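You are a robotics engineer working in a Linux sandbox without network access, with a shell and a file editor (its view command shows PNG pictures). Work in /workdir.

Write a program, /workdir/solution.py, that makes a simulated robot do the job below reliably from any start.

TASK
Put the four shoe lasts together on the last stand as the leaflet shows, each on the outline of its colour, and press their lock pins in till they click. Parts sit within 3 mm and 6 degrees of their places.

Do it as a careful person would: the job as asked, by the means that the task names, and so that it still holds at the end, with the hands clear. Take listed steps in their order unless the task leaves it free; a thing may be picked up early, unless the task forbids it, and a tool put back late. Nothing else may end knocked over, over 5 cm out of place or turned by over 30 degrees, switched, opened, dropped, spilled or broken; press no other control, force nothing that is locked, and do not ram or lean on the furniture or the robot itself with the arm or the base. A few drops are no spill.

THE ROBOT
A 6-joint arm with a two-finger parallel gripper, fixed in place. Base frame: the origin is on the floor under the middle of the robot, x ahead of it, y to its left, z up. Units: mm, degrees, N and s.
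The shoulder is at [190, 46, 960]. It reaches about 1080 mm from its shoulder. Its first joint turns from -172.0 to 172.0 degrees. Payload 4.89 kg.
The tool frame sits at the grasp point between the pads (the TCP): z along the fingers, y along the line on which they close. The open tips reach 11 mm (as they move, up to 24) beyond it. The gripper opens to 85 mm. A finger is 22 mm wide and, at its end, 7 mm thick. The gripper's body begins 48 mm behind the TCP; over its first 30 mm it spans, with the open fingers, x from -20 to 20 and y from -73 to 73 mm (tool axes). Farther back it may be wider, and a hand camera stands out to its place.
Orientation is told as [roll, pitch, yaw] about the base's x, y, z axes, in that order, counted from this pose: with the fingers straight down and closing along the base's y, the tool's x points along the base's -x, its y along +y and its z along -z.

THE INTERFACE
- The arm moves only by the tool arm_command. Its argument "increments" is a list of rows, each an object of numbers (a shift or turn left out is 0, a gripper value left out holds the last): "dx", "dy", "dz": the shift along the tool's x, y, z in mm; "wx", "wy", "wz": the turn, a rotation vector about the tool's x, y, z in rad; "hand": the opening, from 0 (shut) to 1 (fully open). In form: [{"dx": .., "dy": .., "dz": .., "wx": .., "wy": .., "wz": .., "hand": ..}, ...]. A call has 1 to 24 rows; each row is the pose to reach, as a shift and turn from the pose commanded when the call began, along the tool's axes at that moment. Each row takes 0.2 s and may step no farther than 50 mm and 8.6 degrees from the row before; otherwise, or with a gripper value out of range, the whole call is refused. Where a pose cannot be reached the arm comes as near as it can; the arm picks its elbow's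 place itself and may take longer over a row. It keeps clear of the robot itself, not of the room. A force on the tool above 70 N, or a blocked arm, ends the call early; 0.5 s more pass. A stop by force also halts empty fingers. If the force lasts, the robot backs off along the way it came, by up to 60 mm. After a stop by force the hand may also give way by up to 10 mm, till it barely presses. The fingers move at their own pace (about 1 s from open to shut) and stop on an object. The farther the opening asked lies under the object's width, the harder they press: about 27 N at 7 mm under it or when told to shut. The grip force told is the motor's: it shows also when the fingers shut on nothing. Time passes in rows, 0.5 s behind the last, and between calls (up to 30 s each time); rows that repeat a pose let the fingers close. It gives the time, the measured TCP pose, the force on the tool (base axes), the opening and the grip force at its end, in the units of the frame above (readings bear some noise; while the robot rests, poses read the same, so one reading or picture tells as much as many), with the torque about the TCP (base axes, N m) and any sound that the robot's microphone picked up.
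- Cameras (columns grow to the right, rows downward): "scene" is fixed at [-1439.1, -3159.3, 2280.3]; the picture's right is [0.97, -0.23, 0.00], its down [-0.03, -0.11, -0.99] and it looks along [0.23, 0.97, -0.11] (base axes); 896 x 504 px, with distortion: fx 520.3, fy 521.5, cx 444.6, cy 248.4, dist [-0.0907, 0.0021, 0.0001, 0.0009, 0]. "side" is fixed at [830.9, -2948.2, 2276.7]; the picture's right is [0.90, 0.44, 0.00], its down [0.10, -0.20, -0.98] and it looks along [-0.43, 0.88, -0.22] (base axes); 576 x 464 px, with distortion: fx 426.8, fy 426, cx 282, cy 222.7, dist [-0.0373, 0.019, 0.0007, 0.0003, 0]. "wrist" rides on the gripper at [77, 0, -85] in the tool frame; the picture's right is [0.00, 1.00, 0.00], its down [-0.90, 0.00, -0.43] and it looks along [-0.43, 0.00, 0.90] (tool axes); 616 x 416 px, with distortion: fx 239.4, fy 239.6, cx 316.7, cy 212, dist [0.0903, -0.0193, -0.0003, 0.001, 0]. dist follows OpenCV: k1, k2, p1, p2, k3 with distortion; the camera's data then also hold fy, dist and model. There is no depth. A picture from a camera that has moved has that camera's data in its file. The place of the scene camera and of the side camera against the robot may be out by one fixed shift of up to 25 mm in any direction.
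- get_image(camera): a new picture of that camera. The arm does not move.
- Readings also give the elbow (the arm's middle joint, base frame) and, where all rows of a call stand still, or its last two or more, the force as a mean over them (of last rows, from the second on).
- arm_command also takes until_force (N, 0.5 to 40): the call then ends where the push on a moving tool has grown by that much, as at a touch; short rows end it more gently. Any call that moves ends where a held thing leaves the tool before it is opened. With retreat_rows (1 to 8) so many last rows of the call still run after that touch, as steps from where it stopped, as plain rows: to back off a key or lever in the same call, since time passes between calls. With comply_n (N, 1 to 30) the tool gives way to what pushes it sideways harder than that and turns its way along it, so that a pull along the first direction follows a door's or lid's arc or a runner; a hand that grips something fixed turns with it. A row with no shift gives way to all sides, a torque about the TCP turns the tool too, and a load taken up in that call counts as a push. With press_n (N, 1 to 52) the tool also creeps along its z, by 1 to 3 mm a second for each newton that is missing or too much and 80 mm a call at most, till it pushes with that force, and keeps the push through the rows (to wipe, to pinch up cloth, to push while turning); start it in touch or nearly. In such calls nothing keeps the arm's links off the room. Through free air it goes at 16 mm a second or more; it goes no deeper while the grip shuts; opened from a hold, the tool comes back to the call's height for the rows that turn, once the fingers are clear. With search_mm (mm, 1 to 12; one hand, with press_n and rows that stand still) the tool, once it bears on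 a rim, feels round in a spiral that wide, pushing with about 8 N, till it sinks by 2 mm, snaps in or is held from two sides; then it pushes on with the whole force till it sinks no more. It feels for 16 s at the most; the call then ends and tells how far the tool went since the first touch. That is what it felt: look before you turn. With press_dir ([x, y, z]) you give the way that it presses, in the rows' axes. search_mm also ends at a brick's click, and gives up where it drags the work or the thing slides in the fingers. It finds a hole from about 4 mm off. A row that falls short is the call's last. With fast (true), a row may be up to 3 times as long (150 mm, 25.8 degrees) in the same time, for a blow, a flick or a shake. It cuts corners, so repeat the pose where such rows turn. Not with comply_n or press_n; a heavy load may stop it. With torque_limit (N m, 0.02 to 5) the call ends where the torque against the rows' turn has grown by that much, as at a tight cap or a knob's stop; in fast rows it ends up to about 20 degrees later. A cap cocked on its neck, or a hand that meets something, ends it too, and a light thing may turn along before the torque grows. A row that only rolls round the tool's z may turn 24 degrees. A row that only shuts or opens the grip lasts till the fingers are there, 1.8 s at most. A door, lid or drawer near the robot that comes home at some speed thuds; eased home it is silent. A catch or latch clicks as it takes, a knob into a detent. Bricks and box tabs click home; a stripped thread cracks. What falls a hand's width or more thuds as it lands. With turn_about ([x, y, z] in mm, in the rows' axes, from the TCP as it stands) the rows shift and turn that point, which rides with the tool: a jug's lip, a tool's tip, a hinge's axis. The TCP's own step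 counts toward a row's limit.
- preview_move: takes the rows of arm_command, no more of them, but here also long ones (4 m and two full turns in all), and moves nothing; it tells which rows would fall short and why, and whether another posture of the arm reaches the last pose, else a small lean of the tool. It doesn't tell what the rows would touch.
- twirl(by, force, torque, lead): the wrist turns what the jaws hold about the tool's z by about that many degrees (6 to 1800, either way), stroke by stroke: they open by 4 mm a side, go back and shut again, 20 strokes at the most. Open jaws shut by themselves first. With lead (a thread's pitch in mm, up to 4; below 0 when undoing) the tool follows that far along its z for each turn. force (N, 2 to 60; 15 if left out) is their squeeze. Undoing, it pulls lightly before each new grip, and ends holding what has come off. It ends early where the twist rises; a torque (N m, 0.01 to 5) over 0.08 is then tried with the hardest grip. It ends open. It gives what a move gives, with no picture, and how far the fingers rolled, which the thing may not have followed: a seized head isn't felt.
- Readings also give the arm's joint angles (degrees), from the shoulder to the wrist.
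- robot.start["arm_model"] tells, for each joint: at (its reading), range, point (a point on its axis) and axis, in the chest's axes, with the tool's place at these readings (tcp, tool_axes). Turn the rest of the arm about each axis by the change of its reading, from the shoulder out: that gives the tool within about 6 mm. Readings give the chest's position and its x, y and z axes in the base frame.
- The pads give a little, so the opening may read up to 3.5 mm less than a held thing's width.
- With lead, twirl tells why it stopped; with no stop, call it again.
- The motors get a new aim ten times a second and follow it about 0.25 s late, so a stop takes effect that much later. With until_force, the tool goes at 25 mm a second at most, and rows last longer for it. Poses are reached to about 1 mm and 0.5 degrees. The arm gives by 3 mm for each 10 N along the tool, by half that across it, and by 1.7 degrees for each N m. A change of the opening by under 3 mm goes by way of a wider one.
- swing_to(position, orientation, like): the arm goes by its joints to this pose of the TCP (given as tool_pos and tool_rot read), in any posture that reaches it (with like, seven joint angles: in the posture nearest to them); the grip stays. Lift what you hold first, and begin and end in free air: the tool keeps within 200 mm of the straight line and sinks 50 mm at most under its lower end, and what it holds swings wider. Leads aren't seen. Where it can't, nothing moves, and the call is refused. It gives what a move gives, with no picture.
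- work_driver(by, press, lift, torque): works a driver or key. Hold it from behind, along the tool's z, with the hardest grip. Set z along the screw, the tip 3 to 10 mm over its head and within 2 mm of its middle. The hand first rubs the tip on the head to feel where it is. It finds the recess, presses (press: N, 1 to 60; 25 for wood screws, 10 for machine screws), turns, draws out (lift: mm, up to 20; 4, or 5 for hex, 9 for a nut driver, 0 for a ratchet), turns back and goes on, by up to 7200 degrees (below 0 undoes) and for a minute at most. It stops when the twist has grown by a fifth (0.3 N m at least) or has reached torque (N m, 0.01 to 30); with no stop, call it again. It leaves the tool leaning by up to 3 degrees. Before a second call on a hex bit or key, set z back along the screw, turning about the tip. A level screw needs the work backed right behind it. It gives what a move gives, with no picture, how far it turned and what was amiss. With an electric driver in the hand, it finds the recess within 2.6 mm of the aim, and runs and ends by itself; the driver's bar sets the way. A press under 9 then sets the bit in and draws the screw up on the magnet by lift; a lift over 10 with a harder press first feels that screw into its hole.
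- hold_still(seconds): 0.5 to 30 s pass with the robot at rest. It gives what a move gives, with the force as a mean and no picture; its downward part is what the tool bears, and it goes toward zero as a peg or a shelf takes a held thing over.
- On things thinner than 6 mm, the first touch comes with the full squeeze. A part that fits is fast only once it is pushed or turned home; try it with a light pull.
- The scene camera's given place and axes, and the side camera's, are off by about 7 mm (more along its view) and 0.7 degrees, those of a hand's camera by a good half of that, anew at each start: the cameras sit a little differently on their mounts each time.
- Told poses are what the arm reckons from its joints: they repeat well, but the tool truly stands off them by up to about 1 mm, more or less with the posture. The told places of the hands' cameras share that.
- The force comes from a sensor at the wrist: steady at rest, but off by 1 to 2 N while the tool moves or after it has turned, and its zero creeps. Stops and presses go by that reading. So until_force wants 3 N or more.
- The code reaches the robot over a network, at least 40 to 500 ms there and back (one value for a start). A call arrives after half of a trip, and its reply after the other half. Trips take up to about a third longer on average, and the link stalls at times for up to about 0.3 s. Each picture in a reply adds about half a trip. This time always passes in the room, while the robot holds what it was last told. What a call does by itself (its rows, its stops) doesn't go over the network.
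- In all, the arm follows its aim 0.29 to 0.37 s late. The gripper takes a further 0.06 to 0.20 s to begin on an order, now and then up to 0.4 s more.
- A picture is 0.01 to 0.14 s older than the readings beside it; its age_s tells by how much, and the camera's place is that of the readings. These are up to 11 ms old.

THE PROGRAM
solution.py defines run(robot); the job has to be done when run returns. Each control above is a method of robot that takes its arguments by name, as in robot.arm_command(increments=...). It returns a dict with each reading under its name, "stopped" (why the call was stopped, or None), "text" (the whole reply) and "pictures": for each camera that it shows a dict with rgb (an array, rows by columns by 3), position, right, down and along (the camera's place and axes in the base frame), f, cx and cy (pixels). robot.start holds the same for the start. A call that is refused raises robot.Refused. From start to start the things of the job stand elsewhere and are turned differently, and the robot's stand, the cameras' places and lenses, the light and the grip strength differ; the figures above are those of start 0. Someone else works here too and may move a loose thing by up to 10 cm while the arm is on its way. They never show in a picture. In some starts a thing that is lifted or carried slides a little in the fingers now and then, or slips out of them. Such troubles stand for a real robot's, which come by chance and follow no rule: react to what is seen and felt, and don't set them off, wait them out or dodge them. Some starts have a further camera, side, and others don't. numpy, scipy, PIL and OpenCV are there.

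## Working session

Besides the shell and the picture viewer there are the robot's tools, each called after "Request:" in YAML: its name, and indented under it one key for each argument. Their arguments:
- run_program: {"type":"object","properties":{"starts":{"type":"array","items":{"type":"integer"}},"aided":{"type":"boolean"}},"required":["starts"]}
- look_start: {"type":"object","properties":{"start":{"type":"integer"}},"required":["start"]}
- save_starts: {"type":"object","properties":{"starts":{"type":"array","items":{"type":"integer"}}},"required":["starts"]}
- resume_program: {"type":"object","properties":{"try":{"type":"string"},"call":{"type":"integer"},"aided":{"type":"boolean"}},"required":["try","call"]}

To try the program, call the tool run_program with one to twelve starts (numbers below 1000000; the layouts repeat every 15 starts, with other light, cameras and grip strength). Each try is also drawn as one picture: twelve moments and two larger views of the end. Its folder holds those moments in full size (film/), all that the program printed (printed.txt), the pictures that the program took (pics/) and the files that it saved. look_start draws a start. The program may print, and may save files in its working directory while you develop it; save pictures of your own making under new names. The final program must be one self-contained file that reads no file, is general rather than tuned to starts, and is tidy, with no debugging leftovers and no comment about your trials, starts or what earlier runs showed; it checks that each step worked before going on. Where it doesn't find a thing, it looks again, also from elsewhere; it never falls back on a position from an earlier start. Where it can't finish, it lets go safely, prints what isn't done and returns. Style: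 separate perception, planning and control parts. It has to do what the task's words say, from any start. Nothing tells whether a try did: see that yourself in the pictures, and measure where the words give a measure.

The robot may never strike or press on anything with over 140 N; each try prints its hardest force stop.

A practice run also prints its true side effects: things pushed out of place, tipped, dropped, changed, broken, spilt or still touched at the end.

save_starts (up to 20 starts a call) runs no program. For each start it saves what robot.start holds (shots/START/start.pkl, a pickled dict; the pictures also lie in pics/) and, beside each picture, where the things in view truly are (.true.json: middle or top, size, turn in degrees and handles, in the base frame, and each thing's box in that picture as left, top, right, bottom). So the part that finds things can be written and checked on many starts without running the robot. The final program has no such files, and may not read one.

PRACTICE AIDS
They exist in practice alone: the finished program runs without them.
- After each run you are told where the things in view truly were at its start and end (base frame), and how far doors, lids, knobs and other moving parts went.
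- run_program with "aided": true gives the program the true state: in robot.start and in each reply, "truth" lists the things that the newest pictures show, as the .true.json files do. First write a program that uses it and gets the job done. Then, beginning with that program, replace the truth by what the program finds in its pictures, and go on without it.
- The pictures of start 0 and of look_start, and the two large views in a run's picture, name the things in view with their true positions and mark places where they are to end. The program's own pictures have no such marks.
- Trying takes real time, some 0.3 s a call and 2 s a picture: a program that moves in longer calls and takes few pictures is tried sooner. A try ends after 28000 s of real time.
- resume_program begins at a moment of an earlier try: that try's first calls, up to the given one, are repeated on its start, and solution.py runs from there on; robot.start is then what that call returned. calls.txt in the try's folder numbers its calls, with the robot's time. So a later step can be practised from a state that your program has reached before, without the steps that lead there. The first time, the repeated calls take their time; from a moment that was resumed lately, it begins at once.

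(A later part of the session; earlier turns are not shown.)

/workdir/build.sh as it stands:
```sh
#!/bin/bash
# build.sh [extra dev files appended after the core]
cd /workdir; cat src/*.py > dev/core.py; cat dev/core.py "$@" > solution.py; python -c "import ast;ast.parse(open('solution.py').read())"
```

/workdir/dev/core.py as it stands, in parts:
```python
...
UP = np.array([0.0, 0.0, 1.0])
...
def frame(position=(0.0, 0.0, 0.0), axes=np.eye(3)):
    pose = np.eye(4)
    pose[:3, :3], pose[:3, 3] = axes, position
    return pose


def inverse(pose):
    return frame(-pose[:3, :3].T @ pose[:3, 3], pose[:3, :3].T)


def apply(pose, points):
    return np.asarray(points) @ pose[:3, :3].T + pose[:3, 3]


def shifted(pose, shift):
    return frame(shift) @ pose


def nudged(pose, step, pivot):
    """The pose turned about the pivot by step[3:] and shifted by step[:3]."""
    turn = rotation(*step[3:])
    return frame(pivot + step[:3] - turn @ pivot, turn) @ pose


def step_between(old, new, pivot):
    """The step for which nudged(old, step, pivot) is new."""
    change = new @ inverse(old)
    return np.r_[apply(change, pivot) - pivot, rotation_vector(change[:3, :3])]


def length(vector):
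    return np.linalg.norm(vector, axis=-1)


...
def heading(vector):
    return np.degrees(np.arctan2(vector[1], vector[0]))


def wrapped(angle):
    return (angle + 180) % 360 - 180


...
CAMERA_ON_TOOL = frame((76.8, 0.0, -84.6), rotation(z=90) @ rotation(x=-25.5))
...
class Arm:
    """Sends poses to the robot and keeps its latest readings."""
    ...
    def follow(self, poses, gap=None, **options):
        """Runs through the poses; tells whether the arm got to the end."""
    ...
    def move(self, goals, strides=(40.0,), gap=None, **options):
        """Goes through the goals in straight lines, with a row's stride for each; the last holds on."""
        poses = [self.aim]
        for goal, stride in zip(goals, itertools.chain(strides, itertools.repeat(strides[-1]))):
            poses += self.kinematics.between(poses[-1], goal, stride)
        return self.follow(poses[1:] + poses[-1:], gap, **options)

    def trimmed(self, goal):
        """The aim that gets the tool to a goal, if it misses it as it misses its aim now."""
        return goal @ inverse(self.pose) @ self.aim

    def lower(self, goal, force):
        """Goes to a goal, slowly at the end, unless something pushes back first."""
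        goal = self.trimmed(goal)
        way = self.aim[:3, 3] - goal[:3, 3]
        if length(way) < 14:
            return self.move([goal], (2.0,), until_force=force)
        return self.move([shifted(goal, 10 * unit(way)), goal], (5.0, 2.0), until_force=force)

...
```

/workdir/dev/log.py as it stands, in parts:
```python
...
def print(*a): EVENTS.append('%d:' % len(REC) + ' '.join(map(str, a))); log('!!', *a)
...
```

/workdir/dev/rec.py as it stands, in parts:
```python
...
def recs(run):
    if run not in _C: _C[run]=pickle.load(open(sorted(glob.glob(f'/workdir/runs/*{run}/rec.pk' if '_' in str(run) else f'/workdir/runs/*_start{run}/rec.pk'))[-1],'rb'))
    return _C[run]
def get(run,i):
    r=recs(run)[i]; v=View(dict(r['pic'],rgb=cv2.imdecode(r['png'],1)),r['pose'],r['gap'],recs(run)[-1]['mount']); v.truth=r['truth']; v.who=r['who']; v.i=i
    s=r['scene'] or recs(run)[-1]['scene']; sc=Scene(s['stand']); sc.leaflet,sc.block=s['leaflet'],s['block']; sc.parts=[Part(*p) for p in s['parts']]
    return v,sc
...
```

```bash
cd /workdir/dev; export OMP_NUM_THREADS=1; cat > t22.py <<'E'
from rec import *
import os
for f in sorted(glob.glob('/workdir/runs/*/rec.pk')):
    run=f.split('/')[-2]
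    if '9000' in run: continue
    R=recs(run); cur=None; n=0
    for i,r in enumerate(R):
        who=r['who']
        if not r['truth']: continue
        tcp=apply(r['pose'],(0,0,15))
        if who.startswith('grip'):
            ts=[t for t in r['truth'] if any(k in t['name'] for k in ('heel','forepart','instep','lock pin'))]
            t=min(ts,key=lambda t:length(t['centre']-tcp)); cur=t['name']; n+=1
            last=(apply(inverse(r['pose']),t['centre']),t['tilt'],wrapped(t['yaw']-heading(r['pose'][:3,1])))
        elif who.startswith('check_hold') and cur:
            ts=[t for t in r['truth'] if t['name']==cur]
            if not ts: continue
            t=min(ts,key=lambda t:length(t['centre']-tcp))
            now=(apply(inverse(r['pose']),t['centre']),t['tilt'],wrapped(t['yaw']-heading(r['pose'][:3,1])))
            if length(now[0]-last[0])>1.8 or abs(now[1]-last[1])>2: print(run,i,cur,who[:24],now[0]-last[0],'tilt',last[1],now[1],'gap',r['gap'])
            last=now
    print(run,'grips',n)
E
python t22.py; cd ..; grep -h '!!' runs/012_start{12,61,64,66,67,70}/log.txt | grep -v missed | cut -c1-150
```

```text
011_start61 grips 0
011_start63 grips 0
012_start12 21 green last heel check_hold<carry_over<fi [0.8 0.7 0.8] tilt 0 4 gap 37.6
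012_start12 40 yellow last heel check_hold<carry_over<pa [ 0.   1.  -0.2] tilt 90 1 gap 27.6
012_start12 85 orange instep block check_hold<carry_over<fi [-1.2  0.6  6.7] tilt 0 1 gap 40.4
012_start12 95 lock pin check_hold<carry_over<fi [ 0.4 -0.4 -0. ] tilt 1 6 gap 24.8
012_start12 101 lock pin check_hold<carry_over<fi [-0.4  0.4 -0.2] tilt 1 8 gap 24.8
012_start12 grips 17
012_start64 77 orange instep block check_hold<carry_over<pa [1.7 0.3 0.5] tilt 0 2 gap 31.3
012_start64 90 lock pin check_hold<carry_over<fi [ 0.5 -0.2  0.3] tilt 1 7 gap 24.5
012_start64 grips 16
012_start66 41 orange last forepart check_hold<fit [-0.9  0.3 -1. ] tilt 1 6 gap 55.1
012_start66 47 orange last forepart check_hold<carry_over<fi [ 0.2 -0.3 -0.5] tilt 8 0 gap 52.8
012_start66 51 green last forepart check_hold<carry_over<fi [-0.2  1.1  2.9] tilt 0 3 gap 41.2
012_start66 71 blue instep block check_hold<carry_over<fi [0.5 1.6 6.4] tilt 0 4 gap 38.3
012_start66 72 blue instep block check_hold<carry_over<fi [-0.4 -0.5  0.1] tilt 4 1 gap 38.3
012_start66 89 lock pin check_hold<carry_over<fi [-0.3  0.6  0.4] tilt 1 7 gap 24.8
012_start66 96 lock pin check_hold<carry_over<fi [-0.7 -0.3  0.5] tilt 0 7 gap 24.4
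012_start66 103 lock pin check_hold<carry_over<fi [ 0.  -0.7 -0.3] tilt 1 5 gap 24.8
012_start66 grips 17
012_start67 78 yellow instep block check_hold<carry_over<fi [-0.  -0.1  3.8] tilt 0 1 gap 38.0
012_start67 88 lock pin check_hold<carry_over<fi [ 0.3 -0.4 -0.2] tilt 1 7 gap 24.8
012_start67 grips 14
012_start70 72 blue instep block check_hold<carry_over<fi [0.4 0.7 0.1] tilt 0 4 gap 41.2
012_start70 95 lock pin check_hold<carry_over<fi [-0.1 -0.4 -0.5] tilt 1 6 gap 24.8
012_start70 grips 17
!! lose yh TRUE-me [  0.8  -8.  -96. ] yaw -2 tilt 0/0
!! the part slipped out of the fingers
!! lose yh TRUE-me [-19.4 -62.9   0.9] yaw 28 tilt 90/90
!! the grip is not as planned
!! lose gf TRUE-me [188.7 -25.2   0.3] yaw -0 tilt 0/0
!! slid oi [-0.5 -0.8 -5.8 -0.7  0.2 -0.1] TRUE-me [ 1.1  0.9 -0.4] yaw 0 tilt 1/1
!! slid _p [ 0.4 -0.3 -1.1 -3.  -5.  -0. ] TRUE-me [-0.7  1.5  1.1] yaw 0 tilt 1/6
!! slid _p [ 0.1 -0.8 -0.2  0.1 -8.2  0. ] TRUE-me [-1.9  0.6  0.7] yaw -0 tilt 1/8
!! Not done: a part would not go in
!! lose yh TRUE-me [ 29.5 -79.9  -0.3] yaw 12 tilt 0/0
!! something has been moved
!! slid oi [-0.3  1.  -0.8  1.1 -0.8 -1.6] TRUE-me [ 0.1 -0.6 -0.5] yaw -1 tilt 2/1
!! slid _p [ 1.4 -0.4 -1.3 -0.  -6.8  0. ] TRUE-me [-1.6  1.   1. ] yaw 0 tilt 1/7
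!! Not done: a part would not go in
!! slid of [ 0.6 -0.6  1.3 -0.2 -5.9  0.2] TRUE-me [-0.5  0.9 -0.7] yaw -0 tilt 6/6
!! lose of TRUE-me [ 58.4   1.1 -26. ] yaw 0 tilt 6/0
!! the part slipped out of the fingers
!! lose bf TRUE-me [ 85.5 -67.   -0.8] yaw -0 tilt 0/0
!! slid bf [ 0.5 -1.3 -0.1 -0.   0.   0.2] TRUE-me [-0.8  0.5 -0.4] yaw -0 tilt 0/0
!! slid bi [-0.1 -0.1 -6.9 -3.3  1.4 -0. ] TRUE-me [-0.6  0.8 -0.4] yaw 0 tilt 4/4
!! slid oi [-0.8 -1.3 -0.  -0.   0.  -0.1] TRUE-me [ 1.  -0.  -1.2] yaw 0 tilt 1/0
!! slid _p [ 0.1 -0.7 -0.6 -1.7 -6.8  0. ] TRUE-me [-2.1  1.2 -0.1] yaw -0 tilt 1/7
!! slid _p [ 1.  -0.6 -1.  -1.8 -6.8  0. ] TRUE-me [-2.1  1.3  0.1] yaw 0 tilt 0/7
!! slid _p [ 0.6 -0.2 -0.7 -1.6 -5.2 -0. ] TRUE-me [-1.7  1.2 -0.4] yaw -0 tilt 1/5
!! slid bh [-0.6 -2.3  0.   0.   0.   0.4] TRUE-me [-0.5  1.2  0.6] yaw -0 tilt 1/0
!! slid oh [-0.3 -1.4  0.  -0.   0.   0.1] TRUE-me [-0.5  0.4  0.1] yaw -0 tilt 0/0
!! slid bf [-0.3 -1.3  0.1 -0.   0.1  0.3] TRUE-me [-0.7  0.4  0.7] yaw -0 tilt 0/0
!! slid yf [-1.2 -1.   0.1 -0.   0.1  0.4] TRUE-me [0.1 0.7 1. ] yaw -1 tilt 1/0
!! slid oi [-0.2 -1.8  0.  -0.   0.   0.1] TRUE-me [-1.   1.   0.2] yaw -0 tilt 1/0
!! slid yi [ 0.1 -0.2 -2.2 -1.  -1.2 -0. ] TRUE-me [ 0.2  0.6 -0.6] yaw -0 tilt 1/1
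!! slid _p [ 1.1 -0.5 -1.8 -1.7 -6.7 -0. ] TRUE-me [-1.9  0.7  1.6] yaw -0 tilt 1/6
!! Not done: a part would not go in
!! lose gh TRUE-me [83.1 14.7 -0.3] yaw 16 tilt 0/0
!! the grip is not as planned
!! the part has shifted
!! slid bi [ 1.  -0.3 -0.7 -0.8  3.5 -1. ] TRUE-me [-1.8 -0.6 -0.9] yaw 1 tilt 0/4
!! slid _p [ 0.7 -0.3 -1.1 -5.  -5.   0. ] TRUE-me [-1.5  1.2  0.4] yaw 0 tilt 1/7
!! Not done: a part would not go ingrep: runs/012_start61/log.txt: No such file or directory
```

```bash
cd /workdir; f=runs/012_start67/log.txt; n=$(grep -n "missed" $f | head -1 | cut -d: -f1); sed -n "$((n-16)),+62p" $f | grep -v LOOK| cut -c1-190 | sed 's/the force on the tool changed/F/'
```

```text
MOVE fit bh [ -40.6 -248.1   19.3] tilt 0 cost 0.4 lean 0 width 42.4 gap 64 axis [-1. -0. -0.] tip [-21.2   0.   31. ]
    travel<approach t103 [ -36.9 -247.5  126.3] short [-0.8 -1.   0.  -0.  -0.2 -0.3] F [-1.5 -5.6 -4.9] gap 85.1 0.1   
  refit approach bh score 1.00 [-0.   0.8 -0.   0.  -0.   0.3] TRUE-me [-0.3  0.3  0.2] yaw -0 tilt 0/0
    grip<approach t104 [ -36.9 -247.5  126.3] short [-0.8 -1.   0.  -0.  -0.2 -0.3] F [-1.9 -5.8 -5. ] gap 64.4 0.1   
    approach t108 [ -37.6 -248.6   46.6] short [-0.1 -0.7 -0.7 -0.1 -0.1 -0.1] F [-0.4 -0.1  0. ] gap 64.4 0.1   
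    lower<approach t110 [ -37.9 -249.7   41.7] short [ 0.2 -0.3 -0.3 -0.2 -0.2 -0.2] F [ 0.3 -0.3 -0.2] gap 64.4 0.1   
    grip<grip<fit t112 [ -37.6 -249.2   41.9] short [-0.1 -0.8 -0.1 -0.1 -0.2 -0.2] F [-0.1  0.   0.3] gap 41.9 28.0   
  refit grip<fit bh score 1.00 [-0.4 -0.3 -0.2  0.1  0.1 -0.2] TRUE-me [0.1 0.5 0.4] yaw 0 tilt 0/0
    carry_over<fit t121 [-20.6  45.1  81.9] short [-0.3 -0.8 -0.2 -0.   0.1 -0. ] F [1.4 6.2 4. ] gap 41.9 28.5   
  refit in_hand<check_hold<carry_over bh score 0.93 [-0.5 -1.1  0.   0.1  0.   0.1] TRUE-me [-0.7  0.7  0.3] yaw -0 tilt 0/0
    fit t123 [-20.7  44.9  77.6] short [-0.2 -0.6 -0.5 -0.   0.1 -0. ] F [1.6 5.7 4.5] gap 41.9 28.6   
    lower<fit t125 [-20.   44.3  66.4] short [-1.1 -0.7 -0.2 -0.   0.1 -0. ] F [ 0.1  0.2 -1. ] gap 41.9 28.0   
    lower<fit t127 [-21.4  43.3  58.8] short [-0.6  0.3  3.5  0.3  0.1 -0.1] F [-0.1  0.3 -0.9] gap 41.9 28.8 row 7: F   
!! missed
    fit t129 [-21.7  43.3  80.1] short [ 0.3 -0.   0.   0.   0.  -0. ] F [ 0.3 -0.1 -0.9] gap 41.9 28.3   
    carry_over<fit t131 [-21.1  44.2  82. ] short [ 0.2  0.1 -0.1  0.3 -0.  -0. ] F [ 0.1 -0.4 -1.7] gap 41.9 28.3   
  refit in_hand<check_hold<carry_over bh score 0.99 [-0.3 -1.2  0.   0.1  0.   0.1] TRUE-me [-0.5  0.7  0.2] yaw -0 tilt 0/0
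    fit t132 [-21.3  44.3  77.7] short [ 0.4 -0.  -0.4  0.3 -0.  -0. ] F [-0.2 -0.1 -0.7] gap 41.9 28.6   
    lower<fit t134 [-21.1  44.5  66.6] short [ 0.6 -0.3  0.1  0.1  0.1 -0. ] F [ 0.1  0.1 -1.5] gap 41.9 28.3   
    lower<fit t136 [-21.2  43.3  58.8] short [ 0.9  0.7  3.8  0.2 -0.   0. ] F [ 0.9  1.4 -0.5] gap 41.9 28.9 row 7: F   
!! missed
    fit t138 [-21.2  43.2  80.3] short [ 0.   0.1  0.2 -0.1  0.1  0. ] F [0.4 0.  0.2] gap 41.9 28.7   
    carry_over<fit t140 [-20.8  44.4  82.1] short [-0.1 -0.1  0.  -0.  -0.   0.1] F [ 0.8 -0.1 -0.1] gap 41.9 28.4   
  refit in_hand<check_hold<carry_over bh score 0.97 [ 0.  -1.2  0.   0.1  0.   0.1] TRUE-me [-0.5  1.1  0.1] yaw -0 tilt 0/0
    fit t142 [-19.8  45.   77.8] short [ 0.4 -0.7 -0.3 -0.  -0.   0.1] F [ 0.6 -0.7  1. ] gap 41.9 28.5   
    lower<fit t144 [-18.7  43.8  66.6] short [-0.3 -0.3  0.2 -0.  -0.1  0.2] F [-1.1  0.5 -1. ] gap 41.9 28.8   
    lower<fit t146 [-20.6  43.6  59.2] short [ 0.9  0.4  4.3  0.1 -0.5  0.2] F [ 1.7  0.4 -0.2] gap 41.9 28.9 row 7: F   
!! missed
    fit t148 [-20.6  43.9  80.4] short [ 0.  -0.3  0.3 -0.   0.   0. ] F [ 0.9 -0.5 -0.5] gap 41.9 28.1   
    carry_over<fit t150 [-20.4  44.9  82.1] short [-0.5 -0.6  0.   0.2  0.1  0.1] F [ 0.5  0.6 -1.3] gap 41.9 28.2   
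  refit in_hand<check_hold<carry_over bh score 0.98 [-0.5 -0.8  0.   0.1  0.   0. ] TRUE-me [-0.6  0.1  0.1] yaw -0 tilt 0/0
    fit t151 [-22.5  44.3  78. ] short [ 0.1 -0.  -0.1  0.2  0.1  0.1] F [ 0.   0.1 -1.1] gap 41.9 28.5   
    lower<fit t153 [-22.6  44.6  66.1] short [ 0.3 -0.4 -0.1 -0.   0.3  0.2] F [ 0.  -1.3 -0.1] gap 41.9 28.3   
    lower<fit t155 [-21.8  43.2  58.6] short [-0.3  0.7  3.4  0.3 -0.1  0.1] F [ 0.6  0.1 -0.7] gap 41.9 29.0 row 7: F   
!! missed
    fit t157 [-21.8  43.5  80.2] short [ 0.  -0.3  0.1  0.  -0.  -0. ] F [ 0.5  0.  -1.3] gap 41.9 28.2   
    carry_over<fit t159 [-21.6  44.4  82.1] short [ 0.7 -0.1 -0.  -0.   0.3 -0. ] F [-0.1  0.3 -1.1] gap 41.9 28.6   
  refit in_hand<check_hold<carry_over bh score 0.99 [-0.2 -1.2  0.   0.1  0.   0.1] TRUE-me [-1.   1.   0.1] yaw -0 tilt 0/0
    fit t160 [-21.1  45.9  77.8] short [ 0.2 -0.1 -0.3 -0.   0.3 -0. ] F [ 0.6  0.6 -0.9] gap 41.9 28.9   
    lower<fit t162 [-21.3  46.1  66.3] short [ 0.6 -0.5 -0.1 -0.1  0.  -0. ] F [-0.5 -0.6 -0.3] gap 41.9 28.7   
    lower<fit t164 [-20.6  44.8  60. ] short [ 0.3  0.5  4.8  0.2 -0.3  0. ] F [ 0.5  0.6 -0.5] gap 41.9 28.5 row 7: F   
!! missed
    fit t166 [-20.6  45.   79.7] short [ 0.  -0.2 -0.4 -0.1 -0.   0. ] F [ 0.6  0.2 -2. ] gap 41.9 28.5   
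    carry_over<fit t168 [-21.   44.3  82. ] short [ 0.1 -0.  -0.1 -0.2 -0.1  0.1] F [ 0.6 -0.3 -1. ] gap 41.9 28.4   
  refit in_hand<check_hold<carry_over bh score 0.91 [-0.3 -1.   0.   0.1  0.  -0. ] TRUE-me [-0.4  0.8  0.2] yaw -0 tilt 0/0
    fit t170 [-22.   42.7  77.9] short [ 1.1  0.1 -0.2 -0.2 -0.1  0.1] F [-0.2  0.1 -0.6] gap 41.9 29.5   
    lower<fit t172 [-19.9  42.9  66.4] short [ 0.1 -0.1  0.1 -0.3  0.2  0.2] F [ 0.   0.2 -0.7] gap 41.9 28.8   
    lower<fit t174 [-21.3  42.6  54.6] short [ 0.5  0.1 -0.4 -0.1 -0.1  0.1] F [ 1.9 -0.2 -0.4] gap 41.9 28.3   
  refit in_hand<check_hold<fit bh score 0.82 [-0.6 -2.3  0.   0.   0.   0.4] TRUE-me [-0.5  1.2  0.6] yaw -0 tilt 1/0
!! slid bh [-0.6 -2.3  0.   0.   0.   0.4] TRUE-me [-0.5  1.2  0.6] yaw -0 tilt 1/0
    lower<set_down<fit t176 [-21.7  42.1  53.8] short [ 0.8 -1.5  1.8 -0.3 -0.1  0.1] F [ 0.1 -4.8  2. ] gap 41.9 28.5   
    grip<release<fit t178 [-21.7  42.1  53.8] short [ 0.8 -1.5  1.8 -0.4 -0.2  0.1] F [-0.3  0.  -0.3] gap 64.0 0.1   
    withdraw<release<fit t179 [-21.1  39.9 132.2] short [ 0.2  0.7  0.2 -0.4 -0.2  0.1] F [ 0.4  0.  -0.1] gap 64.0 0.1   
MOVE fit oh [ 54.3 261.8  19.3] tilt 0 cost 0.5 lean 0 width 44.7 gap 67 axis [1. 0. 0.] tip [-22.3   0.   31. ]
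```

```bash
cd /workdir/dev; export OMP_NUM_THREADS=1; cat > t23.py <<'E'
from rec import *
np.set_printoptions(precision=2)
run=sys.argv[1]; R=recs(run)
print(step_between(np.eye(4),R[-1]['mount'],np.zeros(3)))
for i in range(int(sys.argv[2]),int(sys.argv[3])):
    v,sc=get(run,i)
    c=inverse(v.tool)@v.told_pose
    print(i,v.who[:20],step_between(CAMERA_ON_TOOL,c,c[:3,3]),'yaw %.0f'%heading(v.tool[:3,1]))
print([t for t in v.truth if 'stand' in t['name'] or 'blue last heel' in t['name']])
print(apply(sc.stand,(34.5,0,-6)),heading(sc.stand[:3,0]))
E
grep -n "LOOK" ../runs/012_start67/log.txt | sed -n 19,26p; python t23.py 012_start67 14 32
```

```text
49:  LOOK 18 check_hold<fit
56:  LOOK 19 approach
62:  LOOK 20 grip<fit
65:  LOOK 21 check_hold<carry_over<fit
73:  LOOK 22 check_hold<carry_over<fit
81:  LOOK 23 check_hold<carry_over<fit
89:  LOOK 24 check_hold<carry_over<fit
97:  LOOK 25 check_hold<carry_over<fit
[-1.28  1.3  -2.14 -0.04  0.28 -0.15]
14 _overviews<survey<be [ 0.35  0.2  -0.01 -0.05  0.11  0.08] yaw -180
15 approach [ 0.13 -0.9  -0.1   0.05  0.07  0.02] yaw 106
16 grip<fit [ 0.33 -0.55  0.03  0.08  0.08  0.05] yaw 105
17 check_hold<carry_ove [-0.1   0.21  0.07  0.09 -0.14  0.04] yaw 0
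18 check_hold<fit [-0.06 -0.04  0.27  0.04 -0.14  0.04] yaw 0
19 approach [ 0.39 -0.07 -0.1  -0.09  0.16  0.06] yaw 172
20 grip<fit [ 0.21  0.17 -0.   -0.07  0.19  0.05] yaw 173
21 check_hold<carry_ove [-0.15 -0.21  0.13  0.06 -0.14  0.05] yaw 0
22 check_hold<carry_ove [-0.21  0.04  0.13  0.07 -0.14  0.03] yaw 0
23 check_hold<carry_ove [-0.25  0.27 -0.07  0.02 -0.09  0.07] yaw 0
24 check_hold<carry_ove [-0.06 -0.08  0.1   0.08 -0.06  0.08] yaw 0
25 check_hold<carry_ove [-0.25 -0.    0.13  0.03 -0.11 -0.  ] yaw 0
26 check_hold<carry_ove [-0.05  0.02  0.07  0.04 -0.13  0.09] yaw 0
27 check_hold<fit [-0.45 -0.42 -0.4   0.04 -0.13 -0.  ] yaw 0
28 approach [-0.45  0.01 -0.07  0.13 -0.08  0.06] yaw 23
29 grip<fit [-0.2  -0.19 -0.03  0.12 -0.06  0.03] yaw 22
30 check_hold<carry_ove [ 0.34 -0.07 -0.13 -0.09  0.12  0.06] yaw 180
31 check_hold<carry_ove [ 0.05  0.04 -0.37  0.    0.1  -0.02] yaw 180
[{'name': 'blue last heel', 'centre': [787.0, -178.0, 786.0], 'size': [45.0, 42.0, 68.0], 'yaw': 180.0, 'tilt': 0, 'foot_top_z': [752.0, 820.0]}]
[ 730.54 -135.73  745.83] -179.969902389089
```

```bash
cd /workdir; cat src/35_stand.py
```

```text
# ======================================================================================
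# Perception: the stand and the camera's mount
# ======================================================================================

def painted_line_pixels(view, colour):
    """Pixels of thin lines of this colour on a dark ground."""
    ground = cv2.morphologyEx(view.grey, cv2.MORPH_OPEN, np.ones((7, 7), np.uint8))
    along, across = view.tint(colour)
    line = (view.grey > 1.15 * ground + 6) & (along > 16) & (np.abs(across) < 0.25 * along)
    solid = cv2.erode((along > 16).astype(np.uint8), np.ones((7, 7), np.uint8))
    return np.argwhere(line & ~grown(solid, 6) & ~view.hand)[:, ::-1].astype(float)


def vote_for_stand(view, heights):
    """The stand pose that most line pixels agree with, roughly, or None."""
    cell, cells = 8.0, 200
    lines = {colour: painted_line_pixels(view, colour) for colour in COLOURS}
    lines = {colour: px[::len(px) // 70 + 1] for colour, px in lines.items() if len(px) > 20}
    if len(lines) < 2:
        return None
    best_votes, best = 0, None
    corner = view.eye[:2] - cell * cells / 2
    for z in heights:
        seen = {colour: view.on_level(px, z)[:, None, :2] - corner for colour, px in lines.items()}
        for yaw in range(0, 360, 3):
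            axes = rotation(z=yaw)
            origins = np.vstack([(points - OUTLINES[colour][::3] @ axes[:2].T).reshape(-1, 2)
                                 for colour, points in seen.items()])
            at = np.floor(origins / cell).astype(int)
            at = at[((at >= 0) & (at < cells)).all(1)]
            votes = np.bincount(at[:, 0] * cells + at[:, 1], minlength=1)
            if votes.max() > best_votes:
                place = corner + cell * (np.array(divmod(votes.argmax(), cells)) + 0.5)
                best_votes, best = votes.max(), frame((*place, z), axes)
    return best


def outline_misses(view, stand, reach, hidden):
    """Outline points, their normals in the picture and how far off the painted lines run."""
    found = []
    offsets = np.arange(-reach - 5, reach + 5.1, 0.5)
    for colour, outline in OUTLINES.items():
        points = apply(stand, outline)
        pixels = view.project(points)
        normals = unit(np.roll(pixels, 1, 0) - np.roll(pixels, -1, 0))[:, ::-1] * [1, -1]
        profile = profile_pixels(pixels, normals, offsets)
        along, across = view.tint(colour, profile)
        along = along - np.percentile(along, 25, axis=1, keepdims=True)
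        across = across - np.median(across, axis=1, keepdims=True)
        index, miss = peak_offsets(ndimage.gaussian_filter1d(along, 1.5), offsets, 10, 7, 0.4)
        row = np.arange(len(points))
        peak = along[row, index]
        good = ((peak > 14) & (np.abs(across[row, index]) < 0.35 * peak)
                & (np.abs(along[row, index - 10]) < 0.3 * peak)
                & (np.abs(along[row, index + 10]) < 0.3 * peak)
                & view.shows(profile, hidden).all(1) & (view.depth(points) > 60))
        found.append((points[good], normals[good], miss[good]))
    return [np.concatenate(column) for column in zip(*found)]


def fit_stand(view, stand, reaches=(8, 6, 4, 3, 2, 1.5, 1.5), hidden=None):
    """The stand's pose as one view shows it, the fit's weight matrix and its support."""
    for reach in reaches:
        points, normals, misses = outline_misses(view, stand, reach, hidden)
        weight, pull = normal_equations(view.edge_rows(points, normals, stand[:3, 3]), misses, reach / 3)
        stand = nudged(stand, np.linalg.solve(weight + np.diag([0.02] * 3 + [1.0] * 3), pull), stand[:3, 3])
    return stand, weight, int((np.abs(misses) < 0.7).sum())


def find_stand(view, heights):
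    """The stand's pose, level and good to a few mm, or None where the view doesn't show it."""
    guess = vote_for_stand(view, heights)
    if guess is None:
        return None
    stand, _, support = fit_stand(view, guess)
    if support < 220 or tilt_of(stand) > 5:
        return None
    return levelled(stand)


def calibrate(views, stand):
    """The camera's mount error and the stand's pose that make the views agree, or None."""
    arm_scatter = np.diag([0.2] * 3 + [0.06] * 3) ** 2
    fits = []
    for view in views:
        seen, weight, support = fit_stand(view, stand)
        if support > 150:
            scatter = 0.1 * np.linalg.inv(weight) + arm_scatter
            fits.append((view, inverse(view.pose) @ seen, np.linalg.cholesky(np.linalg.inv(scatter)).T))
    if len(fits) < 5:
        return None

    def unpack(x):
        return frame(x[:3], rotation(*x[3:6])), nudged(stand, x[6:], stand[:3, 3])

    def disagreement(x):
        error, pose = unpack(x)
        terms = [root @ step_between(pose, view.told_pose @ error @ local, pose[:3, 3])
                 for view, local, root in fits]
        return np.concatenate(terms + [x[:3] / 6, x[3:6], np.degrees(pose[:2, 2]) / 0.08])

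    error, pose = unpack(least_squares(disagreement, np.zeros(12), loss="soft_l1", f_scale=2.0).x)
    return error, levelled(pose)
```

```bash
cd /workdir/dev; export OMP_NUM_THREADS=1; cat > t23.py <<'E'
from rec import *
np.set_printoptions(precision=2)
for run in (12,64,66,67,70):
    R=recs(run); T=[r['pose'] for r in R]; C=[]
    for r in R:
        p=r['pic']; l,_,q=np.linalg.svd(np.c_[p['right'],p['down'],p['along']]); C.append(frame(p['position'],l@q))
    def res(x):
        return np.array([step_between(nudged(t,x[:6],t[:3,3]),c@inverse(nudged(CAMERA_ON_TOOL,x[6:],CAMERA_ON_TOOL[:3,3])),t[:3,3]) for t,c in zip(T,C)])
    x=least_squares(lambda x:(res(x)*[1,1,1,4,4,4]).ravel(),np.zeros(12),loss='soft_l1',f_scale=.3).x
    print(run,'bias',x[:6],'cam',x[6:],'res',res(x).std(0),np.abs(res(x)).max(0))
print(res(x)[14:40]); print(R[20]['pic'])
E
python t23.py
```

```text
12 bias [ 0.02 -0.41  0.16 -0.08 -0.03 -0.02] cam [-0.   -0.01  0.09 -0.01  0.01  0.  ] res [0.15 0.17 0.2  0.03 0.03 0.03] [0.45 0.44 0.51 0.07 0.06 0.09]
64 bias [ 0.06 -0.43  0.02 -0.06  0.06 -0.01] cam [ 0.02 -0.02  0.03 -0.    0.02  0.  ] res [0.15 0.17 0.18 0.03 0.03 0.03] [0.32 0.54 0.69 0.08 0.07 0.07]
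66 bias [ 0.31 -0.48  0.23 -0.08  0.04  0.01] cam [ 0.05  0.01  0.2  -0.    0.01 -0.02] res [0.14 0.15 0.19 0.03 0.03 0.03] [0.43 0.36 0.53 0.12 0.15 0.08]
67 bias [-0.13 -0.48 -0.14 -0.11  0.05 -0.01] cam [ 0.03 -0.02 -0.14  0.    0.01  0.02] res [0.16 0.17 0.19 0.03 0.03 0.04] [0.4  0.49 0.58 0.08 0.07 0.08]
70 bias [ 0.19 -0.35  0.11  0.04  0.01 -0.04] cam [ 0.02 -0.03  0.07  0.01  0.01  0.02] res [0.16 0.18 0.16 0.03 0.03 0.04] [0.43 0.48 0.41 0.07 0.07 0.15]
[[ 0.08  0.37 -0.06 -0.03  0.01  0.02]
 [-0.07  0.05  0.11 -0.01 -0.04  0.01]
 [ 0.06 -0.16 -0.03 -0.03 -0.02  0.01]
 [-0.02  0.24 -0.13  0.01 -0.05  0.07]
 [-0.21 -0.1  -0.03  0.01  0.03 -0.01]
 [-0.2   0.05  0.18 -0.01  0.03 -0.05]
 [ 0.31  0.07 -0.15 -0.05 -0.   -0.03]
 [ 0.33 -0.05 -0.26  0.   -0.05  0.07]
 [-0.24  0.   -0.21  0.04 -0.02  0.05]
 [-0.02 -0.1  -0.31 -0.01  0.06  0.  ]
 [-0.09  0.08  0.2  -0.03  0.03  0.02]
 [ 0.11 -0.13  0.11  0.    0.01 -0.04]
 [-0.06 -0.   -0.01 -0.01  0.06 -0.04]
 [-0.25  0.07  0.06  0.04  0.05 -0.02]
 [ 0.09 -0.1   0.41  0.01 -0.05 -0.02]
 [-0.03  0.23 -0.01 -0.02 -0.03 -0.02]
 [ 0.14 -0.07  0.15  0.03  0.01  0.03]
 [-0.01  0.08 -0.03 -0.03  0.05  0.03]
 [ 0.1   0.09  0.03  0.04 -0.03  0.03]
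 [-0.14  0.28  0.29 -0.05  0.03  0.03]
 [-0.22 -0.25 -0.06  0.03 -0.   -0.01]
 [-0.18 -0.06  0.21 -0.02  0.04  0.03]
 [-0.08 -0.02 -0.18  0.03  0.01  0.05]
 [ 0.03 -0.17 -0.11  0.05 -0.    0.02]
 [ 0.21 -0.14 -0.09 -0.02 -0.06  0.04]
 [-0.24  0.32 -0.19  0.02  0.01 -0.03]]
{'position': array([743.6, -81.4, 877.9]), 'right': array([-0.76,  0.65,  0.  ]), 'down': array([0.59, 0.68, 0.43]), 'along': array([ 0.28,  0.33, -0.9 ]), 'f': 239.4, 'cx': 316.7, 'cy': 212.0, 'fy': 239.6, 'dist': array([ 0.09, -0.02, -0.  ,  0.  ,  0.  ]), 'model': 'radial', 'age_s': 0.02}
```

```bash
cd /workdir; grep -n "17[0-9]\.[0-9]" runs/012_start67/calls.txt | head -8 | cut -c1-150; head -3 runs/012_start67/calls.txt | cut -c1-200; cat src/64_grasps.py
```

```text
90:90 171.6 s arm_command
91:91 173.8 s arm_command
92:92 173.9 s get_image
93:93 175.7 s arm_command
94:94 177.7 s arm_command
95:95 179.4 s arm_command
1 1.1 s arm_command
2 3.3 s arm_command
3 3.5 s get_image
# ======================================================================================
# Planning: grasps and moves
# ======================================================================================

@dataclass
class Hold:
    """Where the pads meet a part: the line on which they close and a point on that line."""
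    axis: tuple
    point: tuple
    depth: float  # how far the finger tips reach beyond the point, at most
    cost: float
    firm: bool = True  # whether the part can be fitted from this hold


def level_axis(turn):
    return rotation(z=turn)[:, 0]


HOLDS = {
    "heel": [Hold(level_axis(0), (-20, 0, 42), 11, 0), Hold(level_axis(0), (-20, 0, 54), 9, 1),
             Hold(level_axis(90), (-9, 0, 40), 12, 3), Hold(level_axis(90), (-9, 0, 54), 9, 4),
             Hold(UP, (-18, 0, 34), 10, 6, False)],
    "forepart": [Hold(level_axis(90), (x, 0, 9), 14, abs(x - 46) / 6) for x in (46, 36, 56)]
    + [Hold(UP, (46, 0, 11), 10, 6, False)],
    "instep": [Hold(level_axis(90), (19, 0, 7), 14, 0), Hold(level_axis(90), (13, 0, 9), 14, 1),
               Hold(level_axis(90), (29, 0, 6), 14, 2), Hold(level_axis(90), (6, 0, 24), 10, 4, False),
               Hold(UP, (4, 0, 23), 10, 5, False)]
    + [Hold(level_axis(turn), (3, 0, 41), 5, 5, False) for turn in (-54, -27, 0, 27, 54)],
    "pin": [Hold(level_axis(turn), PIN_HEAD, 4, 0) for turn in range(0, 180, 15)]}
SOLE = {"heel": 0.0, "forepart": 0.0, "instep": 0.0, "pin": PIN_SHANK - 1}
ENTRY = {"heel": 8.0, "forepart": 68.0, "instep": 46.0, "pin": PIN_SHANK}  # length of the guided way
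TIP_CLEARANCE, PAD_HALF_WIDTH = 2.0, 11.0
LEANS = (0, 10, -10, 20, -20, 30, -30, 38, -38, 46, -46, 54, -54)


@dataclass
class Grasp:
    pose: np.ndarray  # the tool's, in the part's frame
    width: float
    cost: float
    firm: bool

    @property
    def lean(self):
        return angle_between(self.pose[:3, 2], -UP)


@dataclass
class Move:
    """A part to be brought to a pose: fitted into a last, parked on the bench or raked along it."""
    action: str
    part: Part
    grasp: Grasp
    gap: float
    goal: np.ndarray
    cost: float


def pinched(shape, pad, inset=0.0):
    """From where to where a shape lies between the pads; pad is the pose of their tips."""
    x, y, z = apply(inverse(pad), shape.skin).T
    between = y[(np.abs(x) <= PAD_HALF_WIDTH - inset) & (z <= -inset) & (z >= -37)]
    return (between.min(), between.max()) if len(between) else (0.0, 0.0)


def grasps_of(part, hold, floors):
    """The grasps of one hold: at each lean, and as deep as each floor under the tips allows."""
    axes, scale = part.pose[:3, :3], SCALE.get(part.colour, 1.0)
    point, up = np.array(hold.point) * [scale, scale, 1], axes[2]
    slope = abs(90 - angle_between(hold.axis, up))
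    for lean in LEANS if slope < 38 else ():
        along = rotation(*np.multiply(hold.axis, lean)) @ unit(np.cross(hold.axis, np.cross(hold.axis, up)))
        across = np.cross(hold.axis, along)

        def deepest(normal, height):
            spare = height - TIP_CLEARANCE - PAD_HALF_WIDTH * abs(across @ normal)
            return min(spare / max(-along @ normal, 1e-3), hold.depth)

        sag = np.sin(np.radians(slope)) * (np.ptp(part.shape.hull @ hold.axis) / 2 + 12)
        depths = [deepest(up, apply(part.pose, point)[2] - floor - sag) for floor in floors]
        depths.append(min(depths[0], deepest(UP, point[2] - SOLE[part.kind])))
        for depth in np.unique(np.round(depths, 1)):
            pad = frame(point + depth * along, np.c_[across, hold.axis, along])
            low, high = pinched(part.shape, pad)
            taper = (high - low - np.ptp(pinched(part.shape, pad, 3.0))) / 3
            if 15 < high - low < FULL_GAP - 8 and taper < 1.25:
                tool = pad @ frame((0, (low + high) / 2, -finger_reach(high - low)))
                cost = hold.cost + 2 * taper ** 2 + abs(lean) / 10 + slope / 6 + (max(depths) - depth) / 6
                for turn in (0, 180):
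                    yield Grasp(tool @ frame(axes=rotation(z=turn)), high - low, cost, hold.firm)


class Planner:
    """Chooses how to get a part nearer to its place."""

    def __init__(self, scene, kinematics):
        self.scene, self.kinematics = scene, kinematics

    def _roll_cost(self, tool):
        solution = self.kinematics.solve(tool)
        return np.inf if solution is None else (solution[0] / 200) ** 2

    def _grasps(self, part, spoiled):
        """The grasps that the arm reaches, best first; those like spoiled ones count as worse."""
        floors = sorted({self.scene.ground(spot) for spot in part.centre + np.vstack([UP, circle(55, 0, 12)])})
        grasps = [grasp for hold in HOLDS[part.kind] for grasp in grasps_of(part, hold, floors)]
        for grasp in grasps:
            grasp.cost += self._roll_cost(part.pose @ grasp.pose)
            grasp.cost += sum(1.5 for other in spoiled if np.allclose(other.pose[:3, :3], grasp.pose[:3, :3], atol=0.1))
        return sorted((grasp for grasp in grasps if grasp.cost < np.inf), key=lambda grasp: grasp.cost)

    def _best(self, action, part, goals_for, spoiled):
        """The cheapest move over all grasps, where goals_for(grasp) lists poses with their costs."""
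        room, best = Room(self.scene, self.kinematics, [part]), None
        for grasp in self._grasps(part, spoiled):
            if best is not None and grasp.cost >= best.cost - 0.3:
                break
            goals = goals_for(grasp)
            pick = room.opening(part, grasp) if goals else None
            for goal, extra in goals if pick else ():
                cost = grasp.cost + pick[1] + extra + self._roll_cost(goal @ grasp.pose)
                if cost < (best.cost if best else np.inf):
                    release = room.opening(part.at(goal), grasp)
                    if release and (best is None or cost + release[1] < best.cost):
                        best = Move(action, part, grasp, pick[0], goal, cost + release[1])
        return best

    def fitting(self, part, colour, spoiled=()):
        """The best move straight into the part's place in a last, or None."""
        place = self.scene.place(part.kind, colour)
        turns = range(0, 360, 45) if part.kind == "pin" else (0,)

        def goals_for(grasp):
            if not grasp.firm or grasp.lean > (50 if part.kind == "pin" else 35):
                return []
            return [(place @ frame(axes=rotation(z=turn)), (grasp.lean / 20) ** 2) for turn in turns]

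        return self._best("fit", part, goals_for, spoiled)

    def free_spots(self, part):
        """Places on the bench within easy reach that have room all round, the handiest first."""
        lattice = bench_lattice(self.scene, 0, 16.0).reshape(-1, 3)
        reach = length((lattice - self.kinematics.base)[:, :2])
        spots = lattice[within(self.scene.local(lattice), BENCH_BOX, -75) & (480 < reach) & (reach < 850)]
        obstacles = Room(self.scene, self.kinematics, [part]).obstacles
        space = np.min([thing.distances(spots) for thing in obstacles if thing.high[2] > spots[0, 2] + 5], 0)
        way = length(spots - part.centre)
        worth = np.minimum(space, 110) - way / 25 - np.maximum(100 - way, 0)
        chosen = []
        for _ in range(4):
            chosen.append((spots[worth.argmax()], (110 - worth.max()) / 10))
            worth[length(spots - chosen[-1][0]) < 60] = -1e3
        return chosen

    def parking(self, part, spoiled=()):
        """The best move to a free spot on which the part stands, or lies nearer to standing."""
        spots, shape = self.free_spots(part), part.shape

        def goals_for(grasp):
            goals = []
            for up, cost in rests_for(shape, grasp, tilt_of(part.pose)):
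                level = rotation(*least_turn(part.pose[:3, :3] @ up, UP)) @ part.pose[:3, :3]
                for turn in range(-180, 180, 45):
                    axes = rotation(z=turn + heading(self.scene.stand[:3, 1]) - heading(level[:, 1])) @ level
                    goals += [(resting(part.kind, part.colour, axes, spot, spot[2]).pose, cost + far + (turn / 100) ** 2)
                              for spot, far in spots]
            return sorted(goals, key=lambda goal: goal[1])

        return self._best("park", part, goals_for, spoiled)

    def raking(self, part):
        """A pull with the finger tips that brings a far part nearer to the robot, or None."""
        room, itself = Room(self.scene, self.kinematics, [part]), [Obstacle(part.pose, part.shape.hull)]
        gap, moves = 24.0, []
        excess = length((part.centre - self.kinematics.base)[:2]) - 860
        for turn, lean in itertools.product((0, 20, -20, 40, -40), (0, 15, 25, 33, 40)) if excess > 0 else ():
            outward = self.kinematics.bearing(part.centre) + turn
            axes, away = tool_axes(outward, lean, outward), level_axis(outward)
            tools = (frame(part.centre + away * behind + UP * PAD_HALF_WIDTH * abs(axes[2, 0])
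                           - axes[:, 2] * finger_reach(gap), axes) for behind in range(20, 90, 3))
            start = next((tool for tool in tools if room.clearance(tool, gap, also=itself) > 4), None)
            if start is not None:
                grasp = Grasp(inverse(part.pose) @ start, gap, 0.0, False)
                load = apply(inverse(start), part.points + 8 * UP)
                strokes = list(itertools.takewhile(
                    lambda way: room.clearance(shifted(start, -way * away), gap, load) > 3, range(10, int(excess) + 50, 10)))
                if len(strokes) >= 4:
                    cost = abs(turn) / 20 + lean / 20 - strokes[-1] / 20
                    moves.append(Move("rake", part, grasp, gap, shifted(part.pose, -strokes[-1] * away), cost))
        return min(moves, key=lambda move: move.cost, default=None)

    def clearing(self, part, colour):
        """A move that takes another part out of this one's way, or None."""
        spots = [part.centre, part.at(self.scene.place(part.kind, colour)).centre]

        def distance(other):
            return min(length(other.points - spot).min() for spot in spots)

        near = [other for other in self.scene.others(part) if not other.placed and distance(other) < 110]
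        return next(filter(None, map(self.parking, sorted(near, key=distance))), None)


def rests_for(shape, grasp, tilt):
    """Directions in a held shape that may point up when it is set down, each with its cost."""
    back = -grasp.pose[:3, 2]
    if grasp.lean <= max(LEANS):
        return [(UP, (grasp.lean / 22) ** 2)]
    rests = [(up, 8 + angle_between(up, UP) / 15 + (angle_between(up, back) / 22) ** 2)
             for up in shape.fallen_ways
             if angle_between(up, back) <= max(LEANS) and angle_between(up, UP) < tilt - 20]
    return rests
```

```bash
cd /workdir; cat > dev/e7.py <<'E'

np.set_printoptions(precision=1, suppress=True, linewidth=200)
def run(robot):
    arm = Arm(robot); last = {}
    old = arm._read
    def rd(r): last['r'] = r; return old(r)
    arm._read = rd
    seat = shifted(arm.pose, (1.6, 0.9, -12.1))
    def show(tag):
        r = last['r']; print(tag, 't%.0f' % r['t'], step_between(seat, arm.pose, arm.pose[:3, 3]), np.array(r['contact_force']), (r['stopped'] or '')[:60])
    first = True
    for off in ((0, 2.7), (2.7, 0), (0, -3.7), (-3.7, 0)):
        for mode in ('plain', 'comply', 'search'):
            top = shifted(seat, (*off, 12))
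            arm.move([top]); arm.lower(top, 5); show('   top')
            goal = arm.trimmed(shifted(top, -14 * UP))
            try:
                if mode == 'plain': arm.move([goal], (2.0,), until_force=12)
                if mode == 'comply': arm.move([goal], (2.0,), until_force=12, comply_n=2)
                if mode == 'search':
                    arm.move([goal], (2.0,), until_force=5); arm.follow([arm.aim] * 2, press_n=10, search_mm=5)
            except robot.Refused as e: print(e)
            show(str(off) + mode)
            if first and mode != 'plain': print(last['r']['text'][:420])
            arm.aim = arm.pose
            arm.move([shifted(arm.aim, (seat[2, 3] + 14 - arm.aim[2, 3]) * UP)], (4.0,))
        first = False
E
./build.sh dev/e7.py
```

```text
(no output)
```

Request:
resume_program:
  try: "012_start67"
  call: 90

```text
start 67: the program ran to its end; ended at 267 s after 52 calls; force stops 0; side effects: sl heel is still touched; picture: runs/013_start67/film.png
truly, at the start (base frame, mm): green last heel middle [564.0, 200.0, 774.0], turned -74.0 degrees; green last forepart middle [571.0, -329.0, 751.0], turned -115.0 degrees; green instep block middle [960.0, 126.0, 763.0], turned -50.0 degrees; yellow last heel middle [942.0, -479.0, 774.0], turned -106.0 degrees; yellow last forepart middle [614.0, 357.0, 751.0], turned 41.0 degrees; yellow instep block middle [888.0, -583.0, 763.0], turned -82.0 degrees; blue last heel middle [801.0, 114.0, 774.0], turned -7.0 degrees; blue last forepart middle [655.0, -575.0, 751.0], turned -26.0 degrees; blue instep block middle [767.0, 318.0, 763.0], turned 122.0 degrees; orange last heel middle [706.0, -398.0, 774.0], turned 23.0 degrees; orange last forepart middle [584.0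, 66.0, 751.0], turned 125.0 degrees; orange instep block middle [796.0, -502.0, 763.0], turned -9.0 degrees; lock pin middle [869.0, -58.0, 755.0], turned -63.0 degrees; lock pin middle [617.0, -138.0, 755.0], turned -176.0 degrees; lock pin middle [831.0, -396.0, 755.0], turned -93.0 degrees; pin block middle [570.0, -135.0, 749.0], turned -90.0 degrees
truly, at the end (base frame, mm): green last heel middle [785.0, -3.0, 786.0], turned -180.0 degrees; green last forepart middle [571.0, -329.0, 751.0], turned -115.0 degrees; green instep block middle [960.0, 126.0, 763.0], turned -50.0 degrees; yellow last heel middle [942.0, -479.0, 774.0], turned -106.0 degrees; yellow last forepart middle [614.0, 357.0, 751.0], turned 41.0 degrees; yellow instep block middle [888.0, -583.0, 763.0], turned -82.0 degrees; blue last heel middle [787.0, -179.0, 801.0], turned 180.0 degrees; blue last forepart middle [655.0, -575.0, 751.0], turned -26.0 degrees; blue instep block middle [767.0, 318.0, 763.0], turned 122.0 degrees; orange last heel middle [706.0, -398.0, 774.0], turned 23.0 degrees; orange last forepart middle [584.0, 66.0, 751.0], turned 125.0 degrees; orange instep block middle [796.0, -502.0, 763.0], turned -9.0 degrees; lock pin middle [869.0, -58.0, 755.0], turned -63.0 degrees; lock pin middle [617.0, -138.0, 755.0], turned -176.0 degrees; lock pin middle [831.0, -396.0, 755.0], turned -93.0 degrees; pin block middle [570.0, -135.0, 749.0], turned -90.0 degrees
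ool_pos: [787.0, -177.3, 806.9]
tool_rot: [-0.8, -0.8, -90.0]
contact_force: [2.0, -2.9, -2.1]
ft_torque: [-0.12, -0.16, 0.03]
finger_gap: 41.9
grasp_force: 28.7
joint angles: [-23.7, 45.9, 0.0, 75.8, 121.3, 91.0, 66.3]
elbow: [341.9, -116.0, 1256.1]
joints allow a turn about the tool's z of: [100.0, -240.0]
chest position: [-0.1, -0.1, 959.9]
chest axes: [[1.0, 0.0, -0.0001], [0.0, 1.0, 0.0001], [0.0001, -
   top t188 [-0.   2.6 12.1 -0.2 -0.1 -0.2] [ 0.3 -0.5  0. ] 
(0, 2.7)search t193 [ 0.  -0.2 -0.6  0.1 -0.6  0.3] [0.5 0.3 1. ] stopped in row 2: it sank and bears again, or is held from t
t: 193.3
tool_pos: [786.4, -178.0, 805.6]
tool_rot: [0.0, 0.1, -89.5]
contact_force: [0.5, 0.3, 1.0]
mean force: [-0.25, -1.74, 6.11]
ft_torque: [-0.2, 0.01, -0.01]
finger_gap: 41.9
grasp_force: 28.6
joint angles: [-24.1, 45.7, 0.0, 76.5, 122.2, 89.9, 65.4]
elbow: [341.1, -118.2, 1257.0]
joints allow a turn about the tool's z of: [110.0, -240.0]
the tool went since the first touch: [-0.5, -2.2, -6.6]
chest position: 
   top t197 [ 3.3 -0.3 12.4  0.3 -0.1  0.3] [ 0.   0.7 -0.6] 
(2.7, 0)plain t200 [ 1.9 -0.3 -0.4 -0.2  0.4 -0.2] [-4.3 -1.5  4.7] 
   top t204 [ 3.   0.7 11.6 -0.1  0.1 -0.2] [ 0.7 -0.2 -0.6] 
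(2.7, 0)comply t206 [ 1.6 -0.2 -0.4 -0.1  0.2  0.3] [-0.5  0.3  0.4] 
   top t210 [ 2.5  0.  12.4  0.2 -0.4 -0.2] [-0.2  0.3 -0.7] 
(2.7, 0)search t221 [-0.2 -0.8 -0.7  0.  -1.   0. ] [ 1.6 -0.7  0.1] stopped in row 2: it sank and bears again, or is held from t
   top t225 [ 0.  -3.9 11.9  0.3  0.  -0. ] [ 0.3  0.3 -0.9] 
(0, -3.7)plain t227 [ 0.6 -2.1 -0.2  0.4 -0.1  0.1] [1.  4.9 1.9] 
   top t231 [-0.1 -3.8 11.5 -0.   0.1  0.1] [-0.3 -0.3 -1.8] 
(0, -3.7)comply t234 [ 0.2 -2.2  0.2  0.6 -0.4 -0.2] [ 2.4  1.2 -1.3] 
   top t238 [ 0.6 -3.6 12.2  0.2  0.  -0.2] [-0.3  0.8 -0.4] 
(0, -3.7)search t242 [ 0.4 -1.5 -0.5 -0.4 -0.5  0.3] [0.3 0.4 0.8] stopped in row 2: it sank and bears again, or is held from t
   top t247 [-3.9  0.6 12.5  0.2 -0.2  0.3] [ 0.4  0.4 -1.2] 
(-3.7, 0)plain t249 [-3.3  0.3  7.7  0.3  0.2 -0.1] [ 0.4 -0.7  1.2] stopped in row 8: the force on the tool changed by as much a
   top t252 [-4.4  0.6 12.   0.2 -0.2  0.3] [ 1.2 -0.4 -0.9] 
(-3.7, 0)comply t255 [-3.3  0.5  7.7 -0.1 -0.   0. ] [0.  0.  0.9] stopped in row 8: the force on the tool changed by as much a
   top t258 [-3.4  0.6 12.  -0.1 -0.   0. ] [ 0.  -0.9 -0.8] 
(-3.7, 0)search t265 [ 0.5 -0.5 -0.6 -1.6 -0.8 -0.3] [0.1 0.1 0. ] stopped in row 2: it sank and bears again, or is held from t
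```

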